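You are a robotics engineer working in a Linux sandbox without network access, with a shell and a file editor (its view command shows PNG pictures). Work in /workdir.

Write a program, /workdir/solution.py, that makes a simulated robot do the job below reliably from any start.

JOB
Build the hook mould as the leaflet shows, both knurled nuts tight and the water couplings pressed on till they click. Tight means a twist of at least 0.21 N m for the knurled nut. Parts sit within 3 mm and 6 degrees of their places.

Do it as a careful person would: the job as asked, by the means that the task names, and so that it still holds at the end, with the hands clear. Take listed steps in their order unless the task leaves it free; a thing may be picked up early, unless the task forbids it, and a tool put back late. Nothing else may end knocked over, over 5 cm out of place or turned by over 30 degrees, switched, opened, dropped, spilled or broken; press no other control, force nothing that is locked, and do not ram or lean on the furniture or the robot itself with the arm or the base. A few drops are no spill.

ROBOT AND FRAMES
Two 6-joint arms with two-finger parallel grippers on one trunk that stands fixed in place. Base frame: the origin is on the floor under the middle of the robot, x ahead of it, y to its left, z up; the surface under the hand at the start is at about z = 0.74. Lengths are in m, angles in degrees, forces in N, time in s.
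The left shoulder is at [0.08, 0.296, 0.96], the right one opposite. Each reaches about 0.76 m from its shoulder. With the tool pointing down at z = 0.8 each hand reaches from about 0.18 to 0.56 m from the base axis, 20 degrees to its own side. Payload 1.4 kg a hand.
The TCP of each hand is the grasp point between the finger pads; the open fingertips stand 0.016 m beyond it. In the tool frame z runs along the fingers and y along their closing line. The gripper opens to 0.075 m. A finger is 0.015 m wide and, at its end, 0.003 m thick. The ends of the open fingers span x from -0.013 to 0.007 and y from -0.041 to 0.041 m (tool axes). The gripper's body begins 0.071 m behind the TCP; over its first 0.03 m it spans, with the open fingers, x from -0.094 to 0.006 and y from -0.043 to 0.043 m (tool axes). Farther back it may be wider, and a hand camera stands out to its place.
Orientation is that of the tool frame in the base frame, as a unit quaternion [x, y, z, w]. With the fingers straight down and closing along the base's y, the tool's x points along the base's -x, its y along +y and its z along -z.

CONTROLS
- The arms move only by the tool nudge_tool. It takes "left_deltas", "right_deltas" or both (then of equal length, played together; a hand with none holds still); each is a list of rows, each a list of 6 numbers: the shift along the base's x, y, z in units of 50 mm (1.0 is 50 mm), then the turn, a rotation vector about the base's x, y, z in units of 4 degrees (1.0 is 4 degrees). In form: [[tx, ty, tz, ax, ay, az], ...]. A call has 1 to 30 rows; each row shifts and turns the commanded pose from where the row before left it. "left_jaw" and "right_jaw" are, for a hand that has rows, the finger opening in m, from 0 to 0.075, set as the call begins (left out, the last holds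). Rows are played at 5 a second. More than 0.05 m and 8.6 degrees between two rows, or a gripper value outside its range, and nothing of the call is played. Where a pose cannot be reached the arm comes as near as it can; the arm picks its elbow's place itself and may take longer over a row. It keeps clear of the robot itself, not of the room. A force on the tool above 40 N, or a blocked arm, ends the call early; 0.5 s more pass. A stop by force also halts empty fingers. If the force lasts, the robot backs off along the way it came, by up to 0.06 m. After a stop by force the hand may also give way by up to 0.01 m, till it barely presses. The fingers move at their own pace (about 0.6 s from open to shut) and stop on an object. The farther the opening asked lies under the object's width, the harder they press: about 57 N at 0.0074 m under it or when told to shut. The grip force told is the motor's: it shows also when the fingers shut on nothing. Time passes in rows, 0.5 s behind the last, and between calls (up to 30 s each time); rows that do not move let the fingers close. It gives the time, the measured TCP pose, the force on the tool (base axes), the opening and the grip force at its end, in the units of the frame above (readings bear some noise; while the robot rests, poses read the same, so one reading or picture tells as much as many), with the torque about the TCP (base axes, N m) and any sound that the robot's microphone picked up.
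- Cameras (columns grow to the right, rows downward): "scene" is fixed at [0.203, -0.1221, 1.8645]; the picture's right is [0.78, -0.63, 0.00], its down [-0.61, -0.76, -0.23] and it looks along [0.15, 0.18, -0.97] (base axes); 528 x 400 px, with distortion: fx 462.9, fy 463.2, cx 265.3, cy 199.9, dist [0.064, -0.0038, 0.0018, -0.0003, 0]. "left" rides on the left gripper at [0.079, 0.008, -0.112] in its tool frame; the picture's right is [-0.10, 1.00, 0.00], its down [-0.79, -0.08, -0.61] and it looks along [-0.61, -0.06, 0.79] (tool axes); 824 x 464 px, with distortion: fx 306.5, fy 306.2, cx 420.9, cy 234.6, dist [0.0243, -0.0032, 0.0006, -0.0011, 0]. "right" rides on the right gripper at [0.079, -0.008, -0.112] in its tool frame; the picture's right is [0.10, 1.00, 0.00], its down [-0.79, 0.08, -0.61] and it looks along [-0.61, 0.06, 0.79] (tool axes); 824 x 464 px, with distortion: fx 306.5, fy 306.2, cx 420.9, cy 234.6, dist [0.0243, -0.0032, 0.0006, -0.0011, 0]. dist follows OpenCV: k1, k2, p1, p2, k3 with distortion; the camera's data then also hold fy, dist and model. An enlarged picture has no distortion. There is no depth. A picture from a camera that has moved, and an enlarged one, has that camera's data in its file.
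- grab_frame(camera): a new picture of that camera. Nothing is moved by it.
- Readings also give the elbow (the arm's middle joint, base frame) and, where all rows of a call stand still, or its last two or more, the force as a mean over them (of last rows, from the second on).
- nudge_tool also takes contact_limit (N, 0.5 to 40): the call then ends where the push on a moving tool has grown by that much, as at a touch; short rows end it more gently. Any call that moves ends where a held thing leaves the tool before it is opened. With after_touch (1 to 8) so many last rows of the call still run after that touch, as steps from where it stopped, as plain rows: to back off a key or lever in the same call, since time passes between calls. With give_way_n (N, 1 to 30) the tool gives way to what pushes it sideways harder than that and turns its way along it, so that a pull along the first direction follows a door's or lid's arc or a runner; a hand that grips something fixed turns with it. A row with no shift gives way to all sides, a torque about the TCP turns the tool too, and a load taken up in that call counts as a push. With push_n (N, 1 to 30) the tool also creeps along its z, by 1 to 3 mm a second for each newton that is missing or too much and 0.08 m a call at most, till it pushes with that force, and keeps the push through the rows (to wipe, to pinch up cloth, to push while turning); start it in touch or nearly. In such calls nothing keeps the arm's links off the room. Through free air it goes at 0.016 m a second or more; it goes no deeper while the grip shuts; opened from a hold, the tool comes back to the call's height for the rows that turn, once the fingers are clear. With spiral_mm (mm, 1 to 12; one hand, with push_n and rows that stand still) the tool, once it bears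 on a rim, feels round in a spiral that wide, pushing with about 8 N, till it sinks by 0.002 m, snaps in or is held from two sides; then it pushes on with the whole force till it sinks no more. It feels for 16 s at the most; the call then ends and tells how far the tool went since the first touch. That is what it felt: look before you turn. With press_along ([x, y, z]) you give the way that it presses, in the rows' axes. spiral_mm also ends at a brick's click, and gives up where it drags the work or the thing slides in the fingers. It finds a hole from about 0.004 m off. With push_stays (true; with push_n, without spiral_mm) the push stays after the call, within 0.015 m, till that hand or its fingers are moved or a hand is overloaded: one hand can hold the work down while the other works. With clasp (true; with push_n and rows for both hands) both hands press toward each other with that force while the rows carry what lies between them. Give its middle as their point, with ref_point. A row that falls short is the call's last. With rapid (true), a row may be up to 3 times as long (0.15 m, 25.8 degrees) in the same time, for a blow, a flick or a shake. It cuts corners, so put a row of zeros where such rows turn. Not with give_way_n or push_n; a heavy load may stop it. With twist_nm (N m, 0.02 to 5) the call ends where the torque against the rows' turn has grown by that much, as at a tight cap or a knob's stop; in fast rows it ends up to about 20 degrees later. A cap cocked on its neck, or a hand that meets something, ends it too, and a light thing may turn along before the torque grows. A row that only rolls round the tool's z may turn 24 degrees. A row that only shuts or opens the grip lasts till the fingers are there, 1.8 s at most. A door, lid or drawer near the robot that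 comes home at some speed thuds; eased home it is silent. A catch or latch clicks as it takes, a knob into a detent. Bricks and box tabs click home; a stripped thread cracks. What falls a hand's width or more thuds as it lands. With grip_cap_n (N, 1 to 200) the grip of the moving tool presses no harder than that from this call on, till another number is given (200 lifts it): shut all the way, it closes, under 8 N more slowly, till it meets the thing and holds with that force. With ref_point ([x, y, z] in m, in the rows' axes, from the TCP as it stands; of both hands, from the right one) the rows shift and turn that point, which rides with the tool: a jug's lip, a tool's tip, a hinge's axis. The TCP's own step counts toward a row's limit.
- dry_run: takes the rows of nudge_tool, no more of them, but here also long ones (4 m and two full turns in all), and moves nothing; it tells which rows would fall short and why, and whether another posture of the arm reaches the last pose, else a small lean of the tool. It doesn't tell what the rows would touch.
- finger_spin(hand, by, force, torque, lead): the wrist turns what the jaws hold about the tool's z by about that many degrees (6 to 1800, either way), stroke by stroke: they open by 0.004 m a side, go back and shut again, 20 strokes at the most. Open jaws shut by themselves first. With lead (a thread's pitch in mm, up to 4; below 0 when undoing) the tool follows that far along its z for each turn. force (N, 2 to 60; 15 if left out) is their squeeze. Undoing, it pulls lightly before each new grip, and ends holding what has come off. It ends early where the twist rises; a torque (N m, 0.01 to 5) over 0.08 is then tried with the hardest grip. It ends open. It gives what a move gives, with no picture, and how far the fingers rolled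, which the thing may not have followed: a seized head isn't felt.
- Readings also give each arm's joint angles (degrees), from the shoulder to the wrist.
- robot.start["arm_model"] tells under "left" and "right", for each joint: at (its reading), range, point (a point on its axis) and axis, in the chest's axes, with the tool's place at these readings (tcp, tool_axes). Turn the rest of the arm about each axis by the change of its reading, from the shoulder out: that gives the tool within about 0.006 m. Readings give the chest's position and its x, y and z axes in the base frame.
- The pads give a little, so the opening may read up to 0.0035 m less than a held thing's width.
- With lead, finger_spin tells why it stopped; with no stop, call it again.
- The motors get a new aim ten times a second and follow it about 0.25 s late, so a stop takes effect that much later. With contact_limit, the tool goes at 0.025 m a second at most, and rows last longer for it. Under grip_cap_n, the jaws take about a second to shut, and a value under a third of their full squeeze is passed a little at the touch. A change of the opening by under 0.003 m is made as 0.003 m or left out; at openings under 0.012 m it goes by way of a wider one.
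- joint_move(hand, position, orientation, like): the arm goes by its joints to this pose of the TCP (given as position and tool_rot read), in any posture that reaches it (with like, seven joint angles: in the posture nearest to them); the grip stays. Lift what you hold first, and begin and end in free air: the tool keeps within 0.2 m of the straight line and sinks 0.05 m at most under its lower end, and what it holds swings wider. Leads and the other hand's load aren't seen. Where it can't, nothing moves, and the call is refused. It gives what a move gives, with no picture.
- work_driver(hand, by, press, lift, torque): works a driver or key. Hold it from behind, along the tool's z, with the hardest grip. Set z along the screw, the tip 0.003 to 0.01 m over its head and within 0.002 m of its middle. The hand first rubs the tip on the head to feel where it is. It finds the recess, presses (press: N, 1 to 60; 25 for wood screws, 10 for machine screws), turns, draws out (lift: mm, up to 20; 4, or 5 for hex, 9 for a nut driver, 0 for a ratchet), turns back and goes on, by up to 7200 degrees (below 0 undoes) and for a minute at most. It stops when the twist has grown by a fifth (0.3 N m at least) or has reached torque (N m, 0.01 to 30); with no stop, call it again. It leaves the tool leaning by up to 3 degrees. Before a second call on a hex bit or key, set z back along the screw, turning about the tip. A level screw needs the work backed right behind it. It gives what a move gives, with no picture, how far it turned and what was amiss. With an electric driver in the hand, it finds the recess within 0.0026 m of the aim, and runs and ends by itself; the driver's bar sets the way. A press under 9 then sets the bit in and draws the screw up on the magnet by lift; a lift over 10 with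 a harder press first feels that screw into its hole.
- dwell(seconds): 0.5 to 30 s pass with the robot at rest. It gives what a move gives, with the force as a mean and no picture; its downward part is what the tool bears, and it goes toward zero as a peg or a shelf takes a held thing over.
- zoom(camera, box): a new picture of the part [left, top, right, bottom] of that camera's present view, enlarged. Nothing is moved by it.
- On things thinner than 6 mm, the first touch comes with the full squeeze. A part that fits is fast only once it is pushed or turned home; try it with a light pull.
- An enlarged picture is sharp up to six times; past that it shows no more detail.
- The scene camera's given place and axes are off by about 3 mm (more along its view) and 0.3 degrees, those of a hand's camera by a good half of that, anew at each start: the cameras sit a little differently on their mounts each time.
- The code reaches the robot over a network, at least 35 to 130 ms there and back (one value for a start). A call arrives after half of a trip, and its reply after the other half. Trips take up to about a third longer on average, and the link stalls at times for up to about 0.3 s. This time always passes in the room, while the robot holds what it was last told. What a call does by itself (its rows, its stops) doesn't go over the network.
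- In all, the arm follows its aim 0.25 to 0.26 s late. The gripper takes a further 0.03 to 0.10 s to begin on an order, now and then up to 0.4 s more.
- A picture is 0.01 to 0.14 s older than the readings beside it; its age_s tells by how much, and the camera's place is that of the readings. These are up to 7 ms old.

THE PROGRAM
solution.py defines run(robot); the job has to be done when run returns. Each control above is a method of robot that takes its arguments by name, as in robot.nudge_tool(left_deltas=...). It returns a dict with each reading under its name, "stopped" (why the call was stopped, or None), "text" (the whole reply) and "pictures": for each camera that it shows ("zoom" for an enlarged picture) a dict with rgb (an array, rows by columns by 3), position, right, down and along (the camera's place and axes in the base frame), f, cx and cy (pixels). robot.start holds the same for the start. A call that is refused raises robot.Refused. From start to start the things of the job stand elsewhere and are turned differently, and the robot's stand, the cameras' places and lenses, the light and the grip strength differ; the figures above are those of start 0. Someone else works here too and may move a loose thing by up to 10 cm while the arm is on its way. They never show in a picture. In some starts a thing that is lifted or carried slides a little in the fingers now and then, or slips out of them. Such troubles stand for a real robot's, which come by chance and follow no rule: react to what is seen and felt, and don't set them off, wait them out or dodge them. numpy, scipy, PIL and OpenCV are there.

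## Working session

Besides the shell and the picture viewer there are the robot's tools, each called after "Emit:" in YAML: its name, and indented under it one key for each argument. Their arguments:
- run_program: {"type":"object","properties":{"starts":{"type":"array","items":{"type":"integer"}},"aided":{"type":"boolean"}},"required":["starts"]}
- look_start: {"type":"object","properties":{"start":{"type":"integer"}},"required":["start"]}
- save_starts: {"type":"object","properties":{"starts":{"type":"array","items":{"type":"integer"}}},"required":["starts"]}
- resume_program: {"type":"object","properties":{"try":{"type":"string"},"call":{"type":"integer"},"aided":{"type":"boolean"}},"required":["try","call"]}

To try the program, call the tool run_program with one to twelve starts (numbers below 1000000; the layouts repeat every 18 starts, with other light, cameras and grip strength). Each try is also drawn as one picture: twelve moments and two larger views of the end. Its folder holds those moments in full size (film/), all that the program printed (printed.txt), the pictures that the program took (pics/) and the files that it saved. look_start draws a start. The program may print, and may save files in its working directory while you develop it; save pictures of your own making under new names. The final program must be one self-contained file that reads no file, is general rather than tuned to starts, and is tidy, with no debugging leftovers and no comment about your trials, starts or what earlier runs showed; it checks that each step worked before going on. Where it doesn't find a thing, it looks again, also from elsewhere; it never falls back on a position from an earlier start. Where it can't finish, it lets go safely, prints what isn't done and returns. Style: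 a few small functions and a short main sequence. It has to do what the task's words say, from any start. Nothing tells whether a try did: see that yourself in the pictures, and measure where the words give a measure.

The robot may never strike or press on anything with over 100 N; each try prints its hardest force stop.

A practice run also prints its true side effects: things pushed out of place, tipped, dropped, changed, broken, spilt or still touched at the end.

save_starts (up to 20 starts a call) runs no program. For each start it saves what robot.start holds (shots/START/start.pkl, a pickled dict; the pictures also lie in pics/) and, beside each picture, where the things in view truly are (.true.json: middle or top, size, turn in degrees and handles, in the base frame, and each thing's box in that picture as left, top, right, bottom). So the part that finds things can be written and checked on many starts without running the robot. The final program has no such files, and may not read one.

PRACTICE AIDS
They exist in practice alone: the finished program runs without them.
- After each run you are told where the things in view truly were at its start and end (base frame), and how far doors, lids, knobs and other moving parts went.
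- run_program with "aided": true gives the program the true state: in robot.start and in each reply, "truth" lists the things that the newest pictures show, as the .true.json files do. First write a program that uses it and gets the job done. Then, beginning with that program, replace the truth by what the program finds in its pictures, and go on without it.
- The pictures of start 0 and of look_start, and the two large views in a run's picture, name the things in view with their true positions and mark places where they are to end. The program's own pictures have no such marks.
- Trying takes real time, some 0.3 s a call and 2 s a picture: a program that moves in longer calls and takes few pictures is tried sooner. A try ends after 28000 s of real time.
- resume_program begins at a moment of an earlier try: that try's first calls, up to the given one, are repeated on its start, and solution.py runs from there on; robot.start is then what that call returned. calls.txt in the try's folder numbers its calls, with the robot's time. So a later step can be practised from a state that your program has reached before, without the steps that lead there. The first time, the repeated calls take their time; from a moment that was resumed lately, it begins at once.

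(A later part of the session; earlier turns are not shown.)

```bash
cd /workdir; cmp solution.py runs/057_start360/solution.py && echo final-in-place; grep -n "open(\|pickle\|truth" solution.py | head; for r in runs/055_start35[123] runs/057_*; do echo $r $(grep -c "left the tool" $r/printed.txt); done; cat runs/054_*/printed.txt runs/055_*/printed.txt runs/057_*/printed.txt | grep -c "left the tool"; python - <<'E'
import cv2,numpy as np,glob,os
ims=[]
for k in range(354,361):
    F=sorted(glob.glob(f'runs/057_start{k}/pics/*.png'),key=lambda f:int(os.path.basename(f).split('_')[0]))
    a=cv2.imread(sorted(glob.glob(f'runs/057_start{k}/film/*'))[-1])[40:340,150:490];b=cv2.resize(cv2.imread(F[-1])[:400,100:750],(488,300))
    im=np.hstack([a,b]);cv2.putText(im,str(k),(4,24),0,0.8,(0,255,255),2);ims.append(im)
ims.append(0*ims[0])
cv2.imwrite('tmp/z.png',np.vstack([np.hstack(ims[i:i+2]) for i in (0,2,4,6)]))
E
```

```text
final-in-place
runs/055_start351 0
runs/055_start352 1
runs/055_start353 4
runs/057_start354 1
runs/057_start355 0
runs/057_start356 0
runs/057_start357 1
runs/057_start358 1
runs/057_start359 2
runs/057_start360 0
18
```

View /workdir/tmp/z.png

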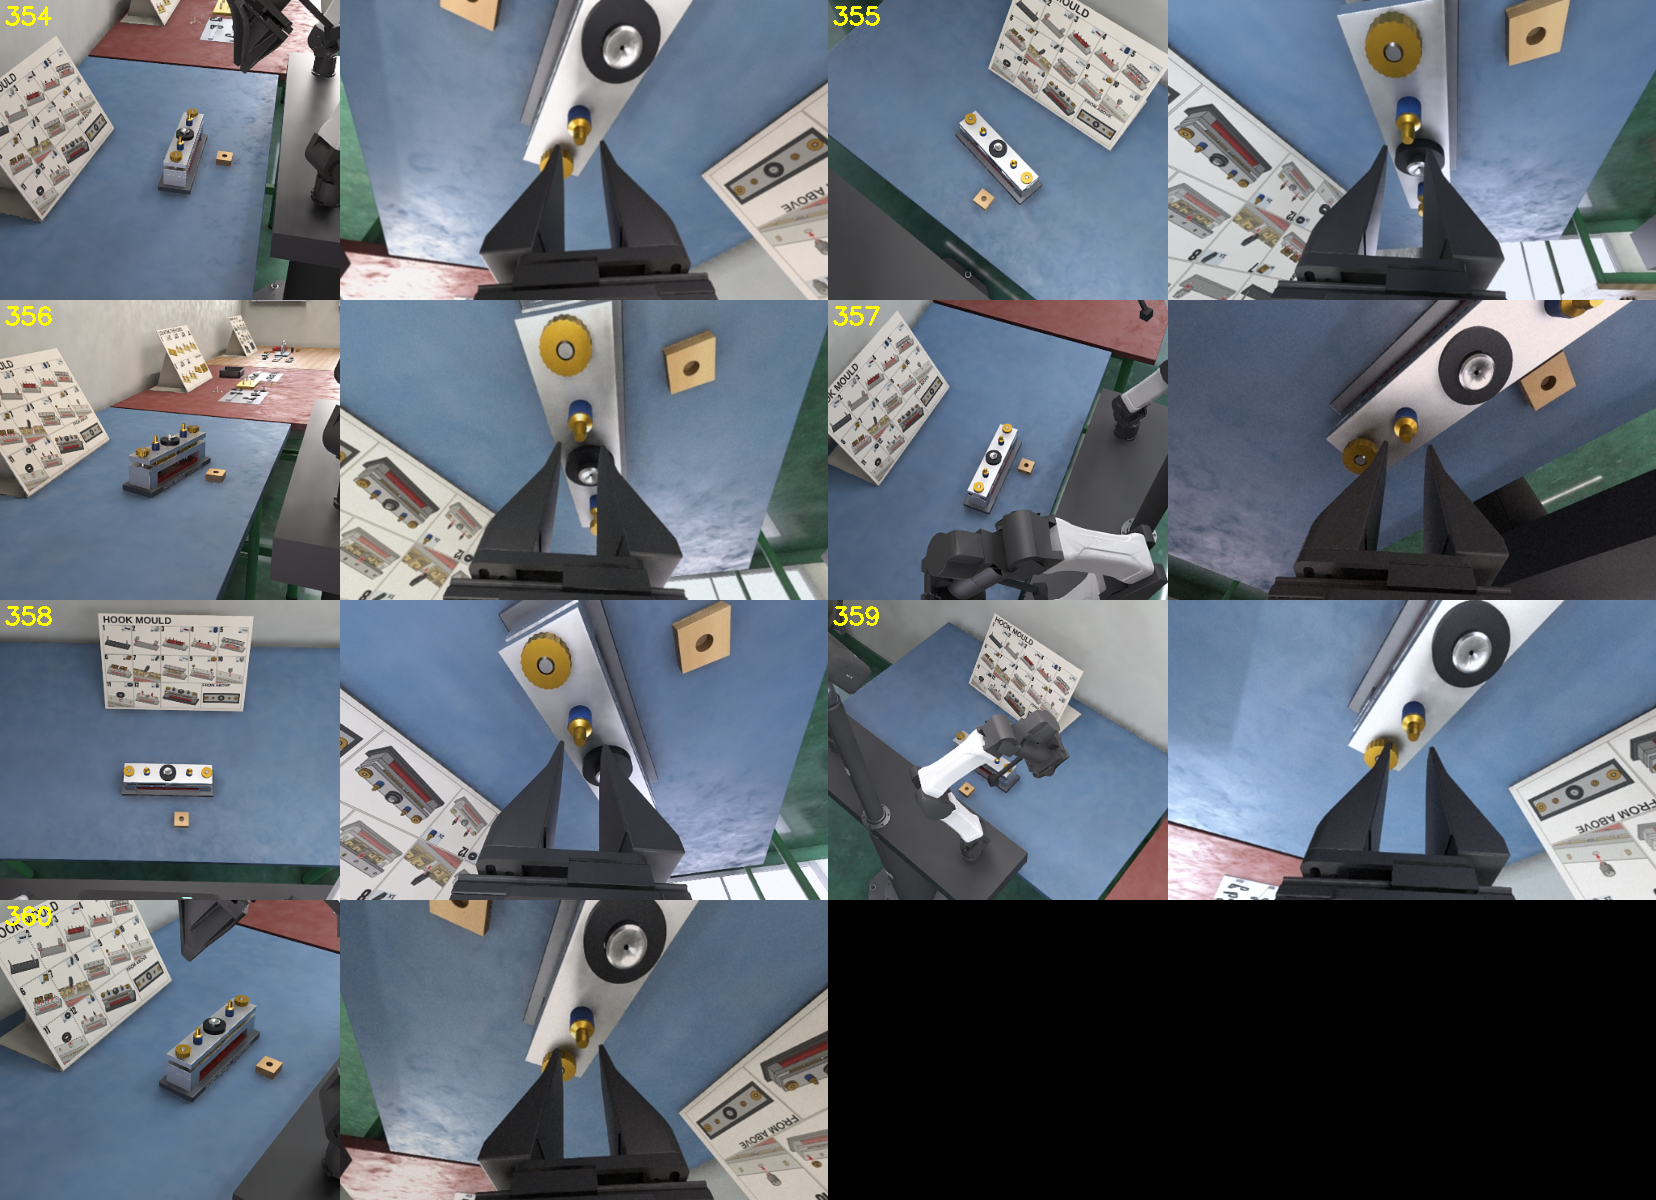

